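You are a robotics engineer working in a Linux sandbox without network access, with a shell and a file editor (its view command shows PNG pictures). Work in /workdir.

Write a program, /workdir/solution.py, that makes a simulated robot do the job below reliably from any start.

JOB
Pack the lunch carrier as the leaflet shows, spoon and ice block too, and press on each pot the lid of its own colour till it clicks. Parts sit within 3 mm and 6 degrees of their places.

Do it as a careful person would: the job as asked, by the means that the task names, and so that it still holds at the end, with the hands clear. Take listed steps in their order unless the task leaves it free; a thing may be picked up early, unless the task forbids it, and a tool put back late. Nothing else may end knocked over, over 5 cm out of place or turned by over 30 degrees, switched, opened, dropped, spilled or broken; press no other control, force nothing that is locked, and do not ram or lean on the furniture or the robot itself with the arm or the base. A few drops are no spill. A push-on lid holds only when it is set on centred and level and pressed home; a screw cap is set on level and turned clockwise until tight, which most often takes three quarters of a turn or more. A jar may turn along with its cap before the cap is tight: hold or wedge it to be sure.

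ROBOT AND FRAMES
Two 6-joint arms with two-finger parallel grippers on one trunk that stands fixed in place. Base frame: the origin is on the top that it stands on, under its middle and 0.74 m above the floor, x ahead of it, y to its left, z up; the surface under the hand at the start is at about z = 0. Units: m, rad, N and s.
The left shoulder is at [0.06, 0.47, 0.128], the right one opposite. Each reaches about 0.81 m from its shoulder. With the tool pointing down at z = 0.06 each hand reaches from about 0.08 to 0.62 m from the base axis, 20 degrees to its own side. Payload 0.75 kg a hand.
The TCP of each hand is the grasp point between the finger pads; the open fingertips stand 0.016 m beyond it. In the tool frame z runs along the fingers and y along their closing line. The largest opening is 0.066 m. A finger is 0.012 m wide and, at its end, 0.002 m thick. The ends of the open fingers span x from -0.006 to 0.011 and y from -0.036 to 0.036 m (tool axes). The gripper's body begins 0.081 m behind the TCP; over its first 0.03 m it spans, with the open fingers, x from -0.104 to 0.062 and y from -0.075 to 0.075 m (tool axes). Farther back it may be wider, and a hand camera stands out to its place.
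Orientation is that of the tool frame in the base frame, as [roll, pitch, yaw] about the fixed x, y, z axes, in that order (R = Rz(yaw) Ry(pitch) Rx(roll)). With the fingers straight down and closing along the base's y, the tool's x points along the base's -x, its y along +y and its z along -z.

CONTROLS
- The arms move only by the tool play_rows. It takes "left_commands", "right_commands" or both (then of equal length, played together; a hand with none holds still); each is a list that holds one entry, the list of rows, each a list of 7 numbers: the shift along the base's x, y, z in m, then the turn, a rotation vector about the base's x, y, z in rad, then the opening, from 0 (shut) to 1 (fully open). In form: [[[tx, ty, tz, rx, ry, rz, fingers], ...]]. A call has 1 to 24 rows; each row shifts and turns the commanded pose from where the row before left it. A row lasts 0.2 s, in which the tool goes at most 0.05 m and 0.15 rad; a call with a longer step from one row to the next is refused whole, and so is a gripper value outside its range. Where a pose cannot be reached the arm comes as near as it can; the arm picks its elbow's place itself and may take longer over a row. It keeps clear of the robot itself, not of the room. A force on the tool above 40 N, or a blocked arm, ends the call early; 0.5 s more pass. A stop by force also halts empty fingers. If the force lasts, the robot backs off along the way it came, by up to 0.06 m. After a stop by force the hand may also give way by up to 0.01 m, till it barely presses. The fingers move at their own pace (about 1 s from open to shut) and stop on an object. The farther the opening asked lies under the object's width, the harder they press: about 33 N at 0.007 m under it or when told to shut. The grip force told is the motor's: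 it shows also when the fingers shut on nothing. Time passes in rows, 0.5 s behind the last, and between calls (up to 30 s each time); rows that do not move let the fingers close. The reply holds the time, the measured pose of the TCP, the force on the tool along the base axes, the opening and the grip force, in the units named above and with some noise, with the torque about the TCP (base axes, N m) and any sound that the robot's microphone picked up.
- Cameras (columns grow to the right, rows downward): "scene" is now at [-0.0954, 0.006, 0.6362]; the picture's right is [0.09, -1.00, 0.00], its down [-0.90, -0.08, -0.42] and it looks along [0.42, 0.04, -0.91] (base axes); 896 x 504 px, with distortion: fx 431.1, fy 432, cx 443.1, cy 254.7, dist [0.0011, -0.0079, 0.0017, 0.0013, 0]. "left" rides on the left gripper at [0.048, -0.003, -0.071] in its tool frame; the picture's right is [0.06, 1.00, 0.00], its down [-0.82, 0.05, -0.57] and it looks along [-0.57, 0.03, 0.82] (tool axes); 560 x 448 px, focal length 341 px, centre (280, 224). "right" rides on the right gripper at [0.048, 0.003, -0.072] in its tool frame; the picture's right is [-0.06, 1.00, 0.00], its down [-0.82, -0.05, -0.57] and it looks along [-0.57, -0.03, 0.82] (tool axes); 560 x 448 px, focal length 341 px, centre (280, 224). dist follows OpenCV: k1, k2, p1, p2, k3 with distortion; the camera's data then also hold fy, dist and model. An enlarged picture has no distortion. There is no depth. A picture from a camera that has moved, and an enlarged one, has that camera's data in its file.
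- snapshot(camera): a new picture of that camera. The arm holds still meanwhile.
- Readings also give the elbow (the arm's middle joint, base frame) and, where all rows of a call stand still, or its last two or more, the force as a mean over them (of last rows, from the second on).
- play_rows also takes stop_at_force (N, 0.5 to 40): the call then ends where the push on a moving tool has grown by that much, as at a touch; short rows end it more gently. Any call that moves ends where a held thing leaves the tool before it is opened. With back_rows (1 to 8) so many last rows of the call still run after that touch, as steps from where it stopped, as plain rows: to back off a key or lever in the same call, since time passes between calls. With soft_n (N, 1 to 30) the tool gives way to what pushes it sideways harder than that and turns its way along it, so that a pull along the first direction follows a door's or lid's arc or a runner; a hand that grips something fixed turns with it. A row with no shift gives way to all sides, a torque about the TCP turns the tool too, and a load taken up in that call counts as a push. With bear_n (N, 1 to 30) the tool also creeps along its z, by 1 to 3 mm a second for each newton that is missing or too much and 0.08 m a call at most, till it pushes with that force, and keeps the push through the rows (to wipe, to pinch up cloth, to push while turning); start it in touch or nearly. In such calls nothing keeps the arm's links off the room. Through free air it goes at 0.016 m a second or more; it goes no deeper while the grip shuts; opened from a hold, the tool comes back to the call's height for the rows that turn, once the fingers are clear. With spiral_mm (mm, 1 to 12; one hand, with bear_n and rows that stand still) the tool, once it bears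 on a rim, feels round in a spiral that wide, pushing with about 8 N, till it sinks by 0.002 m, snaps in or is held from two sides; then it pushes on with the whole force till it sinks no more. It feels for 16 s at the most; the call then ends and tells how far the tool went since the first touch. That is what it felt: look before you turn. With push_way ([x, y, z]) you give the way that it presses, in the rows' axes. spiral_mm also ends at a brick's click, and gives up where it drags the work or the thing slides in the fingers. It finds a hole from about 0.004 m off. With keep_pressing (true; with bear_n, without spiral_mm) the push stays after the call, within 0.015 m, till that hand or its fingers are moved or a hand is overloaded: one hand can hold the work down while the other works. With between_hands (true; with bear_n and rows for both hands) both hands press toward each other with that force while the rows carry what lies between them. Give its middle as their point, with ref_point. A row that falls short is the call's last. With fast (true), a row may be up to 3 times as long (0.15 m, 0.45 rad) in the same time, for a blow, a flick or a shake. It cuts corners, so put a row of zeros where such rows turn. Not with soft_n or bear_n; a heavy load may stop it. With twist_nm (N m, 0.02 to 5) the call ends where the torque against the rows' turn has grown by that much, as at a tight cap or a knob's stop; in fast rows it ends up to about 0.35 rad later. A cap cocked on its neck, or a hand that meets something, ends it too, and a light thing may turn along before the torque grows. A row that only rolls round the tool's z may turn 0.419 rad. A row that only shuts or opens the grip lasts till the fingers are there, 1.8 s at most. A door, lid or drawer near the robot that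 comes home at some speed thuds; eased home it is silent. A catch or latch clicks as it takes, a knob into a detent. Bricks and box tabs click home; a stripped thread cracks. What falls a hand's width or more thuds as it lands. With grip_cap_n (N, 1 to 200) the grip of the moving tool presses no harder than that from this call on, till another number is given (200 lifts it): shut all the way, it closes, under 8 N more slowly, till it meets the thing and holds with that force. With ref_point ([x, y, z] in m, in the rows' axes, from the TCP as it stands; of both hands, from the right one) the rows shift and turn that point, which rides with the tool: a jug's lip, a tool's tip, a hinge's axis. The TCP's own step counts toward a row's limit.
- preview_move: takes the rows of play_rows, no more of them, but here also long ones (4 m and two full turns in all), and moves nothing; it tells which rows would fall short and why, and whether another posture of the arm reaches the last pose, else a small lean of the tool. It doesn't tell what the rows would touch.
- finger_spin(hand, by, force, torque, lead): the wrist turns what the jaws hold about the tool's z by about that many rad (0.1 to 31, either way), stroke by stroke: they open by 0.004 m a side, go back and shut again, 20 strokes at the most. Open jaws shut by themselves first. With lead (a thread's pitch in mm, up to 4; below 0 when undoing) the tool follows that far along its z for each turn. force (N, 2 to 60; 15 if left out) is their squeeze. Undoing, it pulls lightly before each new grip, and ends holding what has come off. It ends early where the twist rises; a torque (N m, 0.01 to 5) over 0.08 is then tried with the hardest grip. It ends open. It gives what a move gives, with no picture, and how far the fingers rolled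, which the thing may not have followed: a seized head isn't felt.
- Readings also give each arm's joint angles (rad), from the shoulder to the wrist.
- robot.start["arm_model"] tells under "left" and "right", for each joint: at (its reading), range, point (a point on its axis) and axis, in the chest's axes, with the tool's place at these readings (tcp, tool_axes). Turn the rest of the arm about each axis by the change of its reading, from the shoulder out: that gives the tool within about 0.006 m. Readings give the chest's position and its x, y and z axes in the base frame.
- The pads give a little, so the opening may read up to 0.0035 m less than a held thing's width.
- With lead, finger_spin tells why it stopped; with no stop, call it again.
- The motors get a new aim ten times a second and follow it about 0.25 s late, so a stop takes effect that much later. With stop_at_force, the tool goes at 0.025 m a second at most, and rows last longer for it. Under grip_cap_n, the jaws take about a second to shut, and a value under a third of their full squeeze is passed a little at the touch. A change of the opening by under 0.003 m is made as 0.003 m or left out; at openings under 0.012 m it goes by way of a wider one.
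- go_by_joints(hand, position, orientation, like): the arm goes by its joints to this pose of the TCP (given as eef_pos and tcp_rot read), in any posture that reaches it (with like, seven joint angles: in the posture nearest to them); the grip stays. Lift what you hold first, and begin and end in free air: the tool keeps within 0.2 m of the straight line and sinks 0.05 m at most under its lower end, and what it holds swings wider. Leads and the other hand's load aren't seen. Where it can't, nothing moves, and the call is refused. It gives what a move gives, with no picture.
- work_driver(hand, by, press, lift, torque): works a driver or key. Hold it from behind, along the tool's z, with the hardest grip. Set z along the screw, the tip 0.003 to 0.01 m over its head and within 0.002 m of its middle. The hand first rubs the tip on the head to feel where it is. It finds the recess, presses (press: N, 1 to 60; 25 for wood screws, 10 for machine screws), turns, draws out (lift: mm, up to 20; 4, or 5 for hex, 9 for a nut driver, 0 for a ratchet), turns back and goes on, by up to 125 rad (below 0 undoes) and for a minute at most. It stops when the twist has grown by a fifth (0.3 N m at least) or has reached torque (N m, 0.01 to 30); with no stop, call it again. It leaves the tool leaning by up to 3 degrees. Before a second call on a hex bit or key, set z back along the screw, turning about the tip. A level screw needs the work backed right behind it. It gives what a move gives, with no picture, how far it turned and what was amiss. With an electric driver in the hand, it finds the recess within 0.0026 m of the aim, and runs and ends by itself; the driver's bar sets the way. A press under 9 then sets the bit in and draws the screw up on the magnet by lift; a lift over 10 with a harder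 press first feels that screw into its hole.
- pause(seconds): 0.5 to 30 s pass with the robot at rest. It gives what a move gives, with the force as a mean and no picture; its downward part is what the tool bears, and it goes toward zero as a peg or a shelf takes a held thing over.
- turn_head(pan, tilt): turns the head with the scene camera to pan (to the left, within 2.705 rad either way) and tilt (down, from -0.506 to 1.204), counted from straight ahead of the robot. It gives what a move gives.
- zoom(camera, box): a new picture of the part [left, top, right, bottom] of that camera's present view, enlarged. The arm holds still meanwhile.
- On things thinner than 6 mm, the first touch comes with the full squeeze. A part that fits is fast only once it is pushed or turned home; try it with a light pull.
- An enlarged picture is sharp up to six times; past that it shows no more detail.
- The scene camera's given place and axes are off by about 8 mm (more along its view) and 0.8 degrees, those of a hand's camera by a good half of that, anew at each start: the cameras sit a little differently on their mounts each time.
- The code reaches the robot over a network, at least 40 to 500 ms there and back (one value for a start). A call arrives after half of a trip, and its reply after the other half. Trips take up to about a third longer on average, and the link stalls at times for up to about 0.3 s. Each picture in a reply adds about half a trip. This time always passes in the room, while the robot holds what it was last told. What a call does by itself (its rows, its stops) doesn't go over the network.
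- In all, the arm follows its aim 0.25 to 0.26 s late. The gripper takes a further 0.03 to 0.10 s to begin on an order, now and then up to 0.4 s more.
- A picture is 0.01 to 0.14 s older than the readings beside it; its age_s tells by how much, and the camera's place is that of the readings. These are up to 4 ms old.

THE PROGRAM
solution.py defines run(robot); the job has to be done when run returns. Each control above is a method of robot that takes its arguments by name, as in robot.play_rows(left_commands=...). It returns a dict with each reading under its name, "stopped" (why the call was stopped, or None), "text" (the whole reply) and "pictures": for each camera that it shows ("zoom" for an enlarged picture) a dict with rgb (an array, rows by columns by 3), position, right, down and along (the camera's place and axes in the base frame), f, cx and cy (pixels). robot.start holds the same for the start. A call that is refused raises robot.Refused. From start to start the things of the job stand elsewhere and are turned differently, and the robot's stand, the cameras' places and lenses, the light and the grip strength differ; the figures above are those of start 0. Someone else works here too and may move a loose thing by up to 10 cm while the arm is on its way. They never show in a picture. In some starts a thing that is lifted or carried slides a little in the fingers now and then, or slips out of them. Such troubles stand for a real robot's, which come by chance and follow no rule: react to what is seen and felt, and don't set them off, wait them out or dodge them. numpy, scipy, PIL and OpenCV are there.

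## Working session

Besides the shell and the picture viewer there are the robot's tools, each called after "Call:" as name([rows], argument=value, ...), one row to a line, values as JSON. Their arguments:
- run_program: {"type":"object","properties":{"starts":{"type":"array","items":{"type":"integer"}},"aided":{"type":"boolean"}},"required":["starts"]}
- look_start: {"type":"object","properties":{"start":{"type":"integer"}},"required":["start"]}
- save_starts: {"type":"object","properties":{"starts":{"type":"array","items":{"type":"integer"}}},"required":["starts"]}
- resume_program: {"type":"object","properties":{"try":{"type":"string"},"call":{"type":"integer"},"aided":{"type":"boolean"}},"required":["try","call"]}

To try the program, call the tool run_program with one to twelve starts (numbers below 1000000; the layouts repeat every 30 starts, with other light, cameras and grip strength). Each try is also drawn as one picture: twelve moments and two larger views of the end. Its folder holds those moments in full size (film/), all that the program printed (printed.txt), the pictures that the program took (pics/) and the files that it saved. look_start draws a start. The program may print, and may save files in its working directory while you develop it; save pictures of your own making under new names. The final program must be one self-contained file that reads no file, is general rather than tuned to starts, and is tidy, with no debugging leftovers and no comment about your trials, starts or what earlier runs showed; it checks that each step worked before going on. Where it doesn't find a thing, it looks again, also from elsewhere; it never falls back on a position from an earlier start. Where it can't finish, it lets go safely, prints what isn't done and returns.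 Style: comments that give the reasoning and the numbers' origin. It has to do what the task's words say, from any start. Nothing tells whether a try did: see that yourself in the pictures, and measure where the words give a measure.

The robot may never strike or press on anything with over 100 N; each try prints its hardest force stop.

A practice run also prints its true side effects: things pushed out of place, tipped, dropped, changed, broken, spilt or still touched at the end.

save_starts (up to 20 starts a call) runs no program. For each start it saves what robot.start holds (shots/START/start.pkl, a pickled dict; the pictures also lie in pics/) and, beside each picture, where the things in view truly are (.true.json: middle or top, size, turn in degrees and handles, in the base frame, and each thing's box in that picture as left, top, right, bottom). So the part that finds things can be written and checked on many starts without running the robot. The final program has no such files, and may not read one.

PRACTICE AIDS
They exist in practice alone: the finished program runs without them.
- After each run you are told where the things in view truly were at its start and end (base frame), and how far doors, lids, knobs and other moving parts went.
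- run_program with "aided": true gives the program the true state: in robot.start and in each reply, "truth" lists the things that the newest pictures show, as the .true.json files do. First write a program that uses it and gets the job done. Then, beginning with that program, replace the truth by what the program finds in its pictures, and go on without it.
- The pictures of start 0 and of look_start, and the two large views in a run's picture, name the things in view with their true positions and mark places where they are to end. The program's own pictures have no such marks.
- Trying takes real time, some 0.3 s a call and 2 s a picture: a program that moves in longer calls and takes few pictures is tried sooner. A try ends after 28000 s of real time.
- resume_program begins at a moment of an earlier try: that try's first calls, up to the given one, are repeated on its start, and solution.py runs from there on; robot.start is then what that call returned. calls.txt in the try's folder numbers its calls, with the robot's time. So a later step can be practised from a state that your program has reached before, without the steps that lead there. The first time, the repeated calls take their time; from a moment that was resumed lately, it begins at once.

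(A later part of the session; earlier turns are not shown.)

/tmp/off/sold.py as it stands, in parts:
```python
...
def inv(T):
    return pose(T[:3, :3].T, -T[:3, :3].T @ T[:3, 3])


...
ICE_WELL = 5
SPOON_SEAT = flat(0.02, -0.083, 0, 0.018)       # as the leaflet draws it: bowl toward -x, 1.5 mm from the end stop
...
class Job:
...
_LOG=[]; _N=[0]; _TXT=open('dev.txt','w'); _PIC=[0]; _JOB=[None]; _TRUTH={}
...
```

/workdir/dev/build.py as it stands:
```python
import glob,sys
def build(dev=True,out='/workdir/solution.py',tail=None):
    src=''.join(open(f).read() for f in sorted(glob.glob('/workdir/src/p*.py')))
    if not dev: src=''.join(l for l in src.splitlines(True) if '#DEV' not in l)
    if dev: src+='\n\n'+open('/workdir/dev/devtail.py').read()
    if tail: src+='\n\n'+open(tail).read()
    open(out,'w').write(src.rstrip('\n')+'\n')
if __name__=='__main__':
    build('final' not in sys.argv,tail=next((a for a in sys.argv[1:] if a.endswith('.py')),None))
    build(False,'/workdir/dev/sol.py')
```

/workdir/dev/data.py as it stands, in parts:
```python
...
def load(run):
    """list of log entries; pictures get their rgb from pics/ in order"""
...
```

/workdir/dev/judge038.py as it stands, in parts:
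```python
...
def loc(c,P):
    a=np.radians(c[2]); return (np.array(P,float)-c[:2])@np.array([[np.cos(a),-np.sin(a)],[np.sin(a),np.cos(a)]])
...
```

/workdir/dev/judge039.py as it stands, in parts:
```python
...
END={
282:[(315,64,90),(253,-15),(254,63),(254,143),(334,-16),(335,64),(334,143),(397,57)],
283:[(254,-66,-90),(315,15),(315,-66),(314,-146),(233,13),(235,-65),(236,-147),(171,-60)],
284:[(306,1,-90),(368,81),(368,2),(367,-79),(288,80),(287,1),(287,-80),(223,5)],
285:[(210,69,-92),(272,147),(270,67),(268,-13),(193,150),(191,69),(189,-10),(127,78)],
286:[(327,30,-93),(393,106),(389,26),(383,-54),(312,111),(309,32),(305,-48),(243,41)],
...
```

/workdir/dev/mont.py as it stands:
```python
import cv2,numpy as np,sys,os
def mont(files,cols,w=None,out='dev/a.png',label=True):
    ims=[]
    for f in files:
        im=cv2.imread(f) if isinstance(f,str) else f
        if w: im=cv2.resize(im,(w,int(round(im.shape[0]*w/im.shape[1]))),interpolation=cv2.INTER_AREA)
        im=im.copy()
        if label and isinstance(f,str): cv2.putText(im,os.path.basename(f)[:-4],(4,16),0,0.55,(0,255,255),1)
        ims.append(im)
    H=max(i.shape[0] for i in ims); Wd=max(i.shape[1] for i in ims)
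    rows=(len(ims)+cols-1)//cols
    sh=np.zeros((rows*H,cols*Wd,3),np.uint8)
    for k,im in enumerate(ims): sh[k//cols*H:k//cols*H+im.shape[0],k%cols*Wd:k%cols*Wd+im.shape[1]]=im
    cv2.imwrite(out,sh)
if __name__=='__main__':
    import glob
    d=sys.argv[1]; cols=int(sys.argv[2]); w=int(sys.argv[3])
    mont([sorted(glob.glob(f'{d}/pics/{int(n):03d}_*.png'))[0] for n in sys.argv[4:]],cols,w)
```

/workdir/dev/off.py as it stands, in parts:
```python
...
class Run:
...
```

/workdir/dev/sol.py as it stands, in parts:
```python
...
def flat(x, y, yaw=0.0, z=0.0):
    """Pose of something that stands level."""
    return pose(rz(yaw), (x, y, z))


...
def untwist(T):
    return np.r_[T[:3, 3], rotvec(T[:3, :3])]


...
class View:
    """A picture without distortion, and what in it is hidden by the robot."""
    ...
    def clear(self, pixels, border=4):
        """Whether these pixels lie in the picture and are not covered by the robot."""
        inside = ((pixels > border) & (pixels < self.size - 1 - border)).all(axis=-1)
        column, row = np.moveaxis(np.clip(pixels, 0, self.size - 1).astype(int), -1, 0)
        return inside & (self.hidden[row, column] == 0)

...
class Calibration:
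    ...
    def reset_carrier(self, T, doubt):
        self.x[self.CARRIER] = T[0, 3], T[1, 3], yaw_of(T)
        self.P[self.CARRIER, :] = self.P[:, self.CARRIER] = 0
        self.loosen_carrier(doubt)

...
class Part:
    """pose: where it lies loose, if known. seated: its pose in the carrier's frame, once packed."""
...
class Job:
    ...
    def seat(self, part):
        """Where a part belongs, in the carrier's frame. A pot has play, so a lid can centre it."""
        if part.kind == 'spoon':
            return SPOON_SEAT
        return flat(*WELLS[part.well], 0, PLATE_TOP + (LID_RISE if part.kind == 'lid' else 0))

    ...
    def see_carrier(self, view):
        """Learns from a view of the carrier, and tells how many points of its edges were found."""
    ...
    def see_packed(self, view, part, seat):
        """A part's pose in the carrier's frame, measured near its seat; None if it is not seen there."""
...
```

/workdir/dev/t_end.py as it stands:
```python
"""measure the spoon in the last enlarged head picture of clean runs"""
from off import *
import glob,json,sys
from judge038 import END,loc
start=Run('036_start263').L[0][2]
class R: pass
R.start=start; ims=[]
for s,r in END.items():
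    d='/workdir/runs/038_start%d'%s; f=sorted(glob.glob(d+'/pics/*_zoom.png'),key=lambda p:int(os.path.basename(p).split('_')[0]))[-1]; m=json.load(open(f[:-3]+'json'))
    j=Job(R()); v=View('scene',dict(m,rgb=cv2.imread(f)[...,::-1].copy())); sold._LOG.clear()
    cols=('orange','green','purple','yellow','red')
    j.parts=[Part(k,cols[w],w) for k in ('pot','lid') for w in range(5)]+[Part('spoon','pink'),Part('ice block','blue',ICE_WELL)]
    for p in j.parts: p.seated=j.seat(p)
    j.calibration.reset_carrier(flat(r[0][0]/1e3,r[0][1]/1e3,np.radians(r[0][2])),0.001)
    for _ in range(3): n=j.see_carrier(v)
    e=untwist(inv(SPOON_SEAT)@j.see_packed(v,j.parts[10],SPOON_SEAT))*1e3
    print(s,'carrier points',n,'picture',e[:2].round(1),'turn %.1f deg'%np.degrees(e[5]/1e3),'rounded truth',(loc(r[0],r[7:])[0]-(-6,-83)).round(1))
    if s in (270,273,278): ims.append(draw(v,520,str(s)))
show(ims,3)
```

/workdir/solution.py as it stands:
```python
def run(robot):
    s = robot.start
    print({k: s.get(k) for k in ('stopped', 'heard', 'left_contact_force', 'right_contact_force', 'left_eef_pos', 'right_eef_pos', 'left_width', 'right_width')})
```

Call:
resume_program(try="039_start286", call=224)

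```text
start 286: the program ran to its end; ended at 394 s after 0 calls; force stops 1, the hardest at 42 N; side effects: lc lid pea is still touched; picture: runs/043_start286/film.png
truly, at the start (base frame, m): lunch carrier middle [0.326, 0.029, 0.014], turned -93.0 degrees; carrot pot middle [0.232, 0.223, 0.022], turned -26.0 degrees; pea pot middle [0.41, 0.428, 0.022], turned -31.0 degrees; plum pot middle [0.134, 0.161, 0.022], turned 127.0 degrees; mango pot middle [0.376, 0.256, 0.022], turned -14.0 degrees; beetroot pot middle [0.17, 0.369, 0.022], turned -122.0 degrees; ice block middle [0.266, 0.322, 0.032], turned 96.0 degrees; feeding spoon middle [0.428, -0.341, 0.006], turned -41.0 degrees; orange pot lid middle [0.331, -0.148, 0.007], turned -85.0 degrees; green pot lid middle [0.221, -0.236, 0.007], turned 101.0 degrees; purple pot lid middle [0.31, -0.239, 0.007], turned 154.0 degrees; yellow pot lid middle [0.108, -0.119, 0.007], turned -106.0 degrees; red pot lid middle [0.433, -0.182, 0.007], turned -146.0 degrees; leaflet middle [0.6, 0.013, 0.133], turned -87.0 degrees
truly, at the end (base frame, m): lunch carrier middle [0.326, 0.03, 0.014], turned -93.0 degrees; carrot pot middle [0.392, 0.106, 0.032], turned -3.0 degrees; pea pot middle [0.388, 0.028, 0.032], turned -3.0 degrees; plum pot middle [0.383, -0.053, 0.032], turned -93.0 degrees; mango pot middle [0.311, 0.112, 0.032], turned -93.0 degrees; beetroot pot middle [0.308, 0.03, 0.032], turned 177.0 degrees; ice block middle [0.266, 0.322, 0.032], turned 96.0 degrees; feeding spoon middle [0.428, -0.341, 0.006], turned -41.0 degrees; orange pot lid middle [0.392, 0.106, 0.052], turned 87.0 degrees; green pot lid middle [0.389, 0.031, 0.056], turned 87.0 degrees; purple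 pot lid middle [0.31, -0.239, 0.007], turned 154.0 degrees; yellow pot lid middle [0.108, -0.119, 0.007], turned -106.0 degrees; red pot lid middle [0.433, -0.182, 0.007], turned -146.0 degrees; leaflet middle [0.6, 0.013, 0.133], turned -87.0 degrees
{'stopped': 'stopped in row 3 (right hand): the force on the tool passed its limit at 42 N (the readings are from after the stop); the commanded pose is now the measured one', 'heard': None, 'left_contact_force': [0.1, 0.5, 0.1], 'right_contact_force': [2.0, 1.4, 5.6], 'left_eef_pos': [0.333, 0.4991, 0.251], 'right_eef_pos': [0.3888, 0.0311, 0.0713], 'left_width': 0.0661, 'right_width': 0.0552}
```

Call:
resume_program(try="039_start286", call=242)

```text
start 286: the program ran to its end; ended at 426 s after 0 calls; force stops 1, the hardest at 42 N; side effects: lc lid pea is still touched; picture: runs/044_start286/film.png
truly, at the start (base frame, m): lunch carrier middle [0.326, 0.029, 0.014], turned -93.0 degrees; carrot pot middle [0.232, 0.223, 0.022], turned -26.0 degrees; pea pot middle [0.41, 0.428, 0.022], turned -31.0 degrees; plum pot middle [0.134, 0.161, 0.022], turned 127.0 degrees; mango pot middle [0.376, 0.256, 0.022], turned -14.0 degrees; beetroot pot middle [0.17, 0.369, 0.022], turned -122.0 degrees; ice block middle [0.266, 0.322, 0.032], turned 96.0 degrees; feeding spoon middle [0.428, -0.341, 0.006], turned -41.0 degrees; orange pot lid middle [0.331, -0.148, 0.007], turned -85.0 degrees; green pot lid middle [0.221, -0.236, 0.007], turned 101.0 degrees; purple pot lid middle [0.31, -0.239, 0.007], turned 154.0 degrees; yellow pot lid middle [0.108, -0.119, 0.007], turned -106.0 degrees; red pot lid middle [0.433, -0.182, 0.007], turned -146.0 degrees; leaflet middle [0.6, 0.013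, 0.133], turned -87.0 degrees
truly, at the end (base frame, m): lunch carrier middle [0.327, 0.03, 0.014], turned -93.0 degrees; carrot pot middle [0.393, 0.106, 0.032], turned -3.0 degrees; pea pot middle [0.389, 0.026, 0.032], turned -3.0 degrees; plum pot middle [0.383, -0.053, 0.032], turned -93.0 degrees; mango pot middle [0.311, 0.111, 0.032], turned -93.0 degrees; beetroot pot middle [0.308, 0.03, 0.032], turned 177.0 degrees; ice block middle [0.266, 0.322, 0.032], turned 96.0 degrees; feeding spoon middle [0.428, -0.341, 0.006], turned -41.0 degrees; orange pot lid middle [0.393, 0.106, 0.052], turned 87.0 degrees; green pot lid middle [0.389, 0.026, 0.052], turned 87.0 degrees; purple pot lid middle [0.31, -0.239, 0.007], turned 154.0 degrees; yellow pot lid middle [0.108, -0.119, 0.007], turned -106.0 degrees; red pot lid middle [0.433, -0.182, 0.007], turned -146.0 degrees; leaflet middle [0.6, 0.013, 0.133], turned -87.0 degrees
{'stopped': None, 'heard': 'snap', 'left_contact_force': [-7.5, 9.3, 26.4], 'right_contact_force': [2.2, -0.6, 0.4], 'left_eef_pos': [0.3844, 0.0217, 0.0762], 'right_eef_pos': [0.3264, -0.4972, 0.2515], 'left_width': 0.0, 'right_width': 0.0661}
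```

```bash
cd /workdir && cp dev/bak/final_039.py solution.py && md5sum solution.py runs/039_start293/solution.py && sed -e 's/judge038 import END,loc/judge039 import END,loc/' -e 's/038_start/039_start/' -e 's/if s in (270,273,278): ims.append(draw(v,520,str(s)))/sold._LOG.clear(); ims.append(draw(v,420,str(s)))/' -e 's/show(ims,3)/show(ims,4)/' dev/t_end.py > dev/t_end39.py && cd dev && python t_end39.py; cd ..; md5sum solution.py; grep -n -i -E "dev\(|#DEV|open\(|pickle|start [0-9]|trial|truth" solution.py | head; sed -n 1,30p solution.py
```

```text
9198e77765b19b5f1402d988ba07065a  solution.py
9198e77765b19b5f1402d988ba07065a  runs/039_start293/solution.py
282 carrier points 362 picture [0.1 0.8] turn -0.2 deg rounded truth [-1.  1.]
283 carrier points 365 picture [0.  0.3] turn 0.1 deg rounded truth [-0.  0.]
284 carrier points 358 picture [ 1.3 -0.3] turn 0.6 deg rounded truth [2. 0.]
285 carrier points 352 picture [-0.7  0.1] turn 0.4 deg rounded truth [-0.1 -0.3]
286 carrier points 369 picture [-0.2 -0.8] turn 0.1 deg rounded truth [-0.6 -1.5]
287 carrier points 258 picture [1.7 0.9] turn -0.3 deg rounded truth [0.4 1.2]
288 carrier points 0 picture [ 2.8 -0.6] turn 0.5 deg rounded truth [-1.1  0.7]
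9198e77765b19b5f1402d988ba07065a  solution.py
"""Pack the lunch carrier as its leaflet shows: pots, their lids, the spoon and the ice block.

The arms' readings are off by millimetres and degrees, while a pot has about 1 mm of play in its
well. So everything is measured in pictures: outlines of known shapes are fitted to the edges seen.
The fits to the carrier and to the fingers also feed a Kalman filter that learns each arm's errors.
Units are m, rad and N. A pose is a 4 x 4 matrix, in the base frame unless its name says otherwise.
"""
from collections import namedtuple
from copy import copy
from itertools import product

import cv2
import numpy as np


class Trouble(Exception):
    """A step did not work out; it may be tried again after a fresh look."""


class Amiss(Trouble):
    """A part is not where the plan has it, but it has just been measured: only the plan must change."""


# ---------------------------------------------------------------- poses

def pose(R=np.eye(3), p=(0, 0, 0)):
    T = np.eye(4)
    T[:3, :3], T[:3, 3] = R, p
    return T
Traceback (most recent call last):
  File "/workdir/dev/t_end39.py", line 16, in <module>
    e=untwist(inv(SPOON_SEAT)@j.see_packed(v,j.parts[10],SPOON_SEAT))*1e3
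              ~~~~~~~~~~~~~~~^~~~~~~~~~~~~~~~~~~~~~~~~~~~~~~~~~~~~~~
ValueError: matmul: Input operand 1 does not have enough dimensions (has 0, gufunc core with signature (n?,k),(k,m?)->(n?,m?) requires 1)
```

```bash
cd /workdir && python - <<'E'
import glob,os,cv2,numpy as np
ims=[]
for s in range(282,294):
    f=sorted(glob.glob('runs/039_start%d/pics/*_zoom.png'%s),key=lambda p:int(os.path.basename(p).split('_')[0]))[-1]
    im=cv2.resize(cv2.imread(f),(448,252),interpolation=cv2.INTER_AREA); cv2.putText(im,'%d %s'%(s,os.path.basename(f)),(4,16),0,.5,(0,255,255),1); ims.append(im)
cv2.imwrite('dev/a.png',np.vstack([np.hstack(ims[i:i+3]) for i in range(0,12,3)]))
E
for s in 288 289; do tail -4 runs/039_start$s/calls.txt; ls runs/039_start$s/pics | sort -n | tail -4; done
```

```text
408 668.3 s play_rows
409 669.5 s turn_head
410 669.6 s snapshot
411 669.8 s zoom
456_scene.json
456_scene.png
457_zoom.json
457_zoom.png
400 799.1 s play_rows
401 800.5 s turn_head
402 801.0 s snapshot
403 801.8 s zoom
450_scene.json
450_scene.png
451_zoom.json
451_zoom.png
```

View /workdir/dev/a.png

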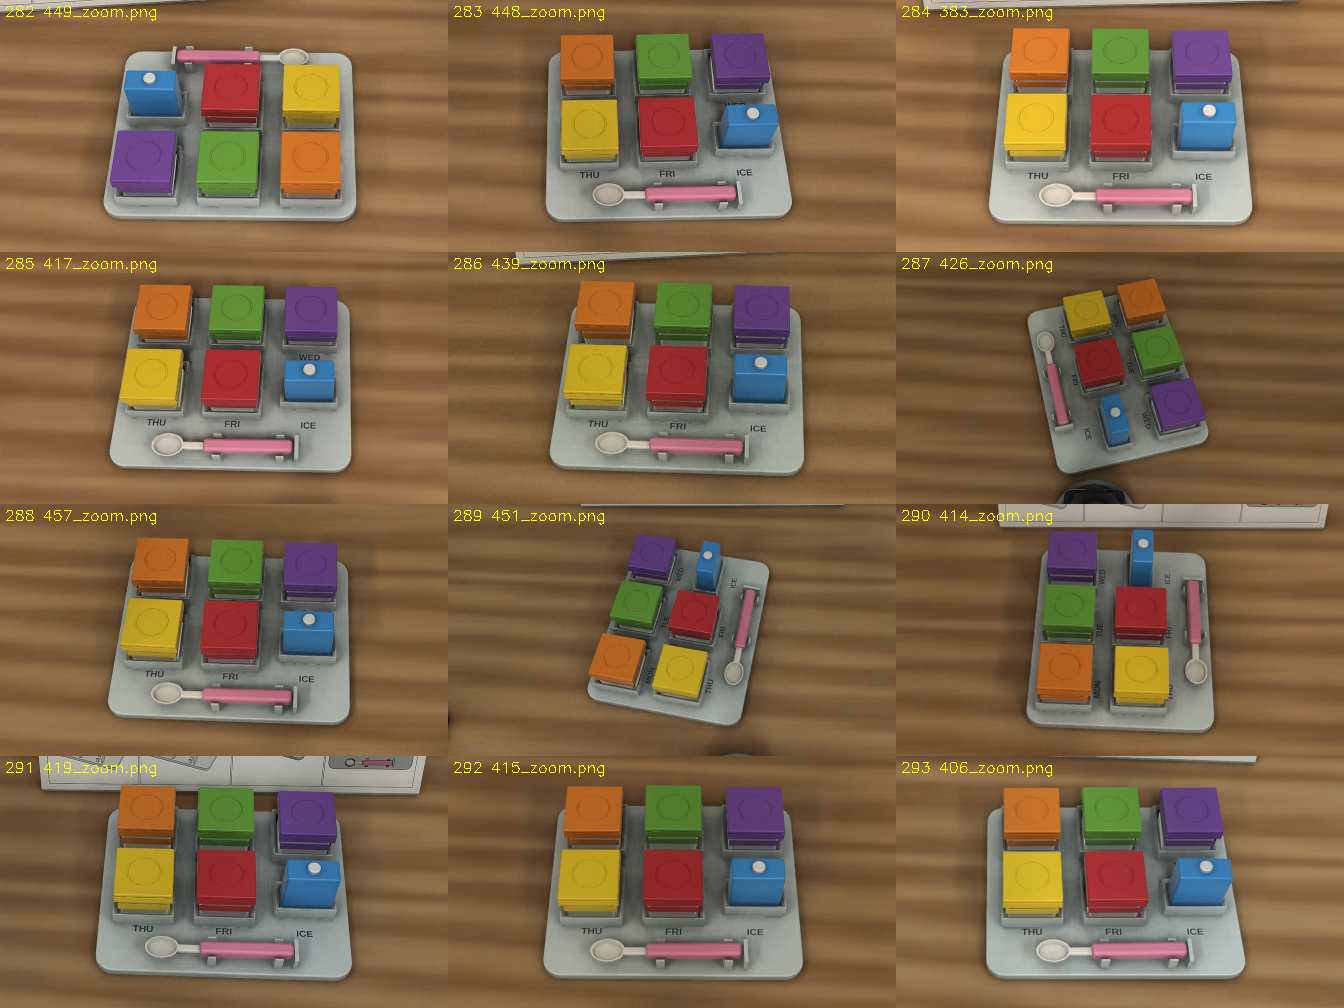

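```bash
cd /workdir/dev && sed -i 's/np.radians(r\[0\]\[2\])),0.001)/np.radians(r[0][2])),0.008)/' t_end39.py && python t_end39.py; cd ..; md5sum solution.py; python -m py_compile solution.py && echo compiles
```

```text
282 carrier points 362 picture [0.1 0.8] turn -0.2 deg rounded truth [-1.  1.]
283 carrier points 364 picture [-0.   0.3] turn 0.1 deg rounded truth [-0.  0.]
284 carrier points 359 picture [ 1.5 -0.3] turn 0.5 deg rounded truth [2. 0.]
285 carrier points 353 picture [-0.7  0.1] turn 0.3 deg rounded truth [-0.1 -0.3]
286 carrier points 370 picture [-0.3 -0.8] turn 0.1 deg rounded truth [-0.6 -1.5]
287 carrier points 257 picture [0.1 0.9] turn -0.3 deg rounded truth [0.4 1.2]
288 carrier points 0 picture [ 2.8 -0.7] turn 0.5 deg rounded truth [-1.1  0.7]
9198e77765b19b5f1402d988ba07065a  solution.py
compiles
Traceback (most recent call last):
  File "/workdir/dev/t_end39.py", line 16, in <module>
    e=untwist(inv(SPOON_SEAT)@j.see_packed(v,j.parts[10],SPOON_SEAT))*1e3
              ~~~~~~~~~~~~~~~^~~~~~~~~~~~~~~~~~~~~~~~~~~~~~~~~~~~~~~
ValueError: matmul: Input operand 1 does not have enough dimensions (has 0, gufunc core with signature (n?,k),(k,m?)->(n?,m?) requires 1)
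```

```bash
cd /workdir/dev && cat > t_end39.py <<'E'
"""measure the spoon in the last enlarged head picture of clean runs"""
from off import *
import glob,json
from judge039 import END,loc
class R: start=Run('036_start263').L[0][2]
for s,r in END.items():
    d='/workdir/runs/039_start%d'%s; f=sorted(glob.glob(d+'/pics/*_zoom.png'),key=lambda p:int(os.path.basename(p).split('_')[0]))[-1]; m=json.load(open(f[:-3]+'json'))
    v=View('scene',dict(m,rgb=cv2.imread(f)[...,::-1].copy())); best=(0,None,None)
    for dx,dy in sorted(product((0,-12,12,-24,24),repeat=2),key=lambda o:np.hypot(*o)):
        j=Job(R()); sold._LOG.clear(); cols=('orange','green','purple','yellow','red')
        j.parts=[Part(k,cols[w],w) for k in ('pot','lid') for w in range(5)]+[Part('spoon','pink'),Part('ice block','blue',ICE_WELL)]
        for p in j.parts: p.seated=j.seat(p)
        j.calibration.reset_carrier(flat((r[0][0]+dx)/1e3,(r[0][1]+dy)/1e3,np.radians(r[0][2])),0.008)
        for _ in range(3): n=j.see_carrier(v)
        if n>best[0]: best=(n,j,(dx,dy))
        if n>230: break
    n,j,o=best; T=j.see_packed(v,j.parts[10],SPOON_SEAT); e=untwist(inv(SPOON_SEAT)@T)*1e3
    print(s,'guess',o,'carrier points',n,'picture',e[:2].round(1),'turn %.1f deg'%np.degrees(e[5]/1e3),'rounded truth',(loc(r[0],r[7:])[0]-(-6,-83)).round(1))
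E
python t_end39.py; md5sum /workdir/solution.py
```

```text
282 guess (0, 0) carrier points 362 picture [0.1 0.8] turn -0.2 deg rounded truth [-1.  1.]
283 guess (0, 0) carrier points 364 picture [-0.   0.3] turn 0.1 deg rounded truth [-0.  0.]
284 guess (0, 0) carrier points 359 picture [ 1.5 -0.3] turn 0.5 deg rounded truth [2. 0.]
285 guess (0, 0) carrier points 353 picture [-0.7  0.1] turn 0.3 deg rounded truth [-0.1 -0.3]
286 guess (0, 0) carrier points 370 picture [-0.3 -0.8] turn 0.1 deg rounded truth [-0.6 -1.5]
287 guess (0, 0) carrier points 257 picture [0.1 0.9] turn -0.3 deg rounded truth [0.4 1.2]
288 guess (0, -12) carrier points 339 picture [-0.3  0. ] turn 0.5 deg rounded truth [-1.1  0.7]
289 guess (-12, -12) carrier points 275 picture [-0.5  0.7] turn 0.5 deg rounded truth [-0.3  0.3]
290 guess (0, 0) carrier points 283 picture [-0.6  1. ] turn -0.4 deg rounded truth [-0.3  0.4]
291 guess (0, 0) carrier points 355 picture [ 1.  -0.4] turn 0.5 deg rounded truth [ 1.4 -0.1]
292 guess (0, 0) carrier points 344 picture [-0.8  0.6] turn 0.4 deg rounded truth [-1.  1.]
293 guess (0, 0) carrier points 349 picture [-0.   0.5] turn 0.9 deg rounded truth [-0.  0.]
9198e77765b19b5f1402d988ba07065a  /workdir/solution.py
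```

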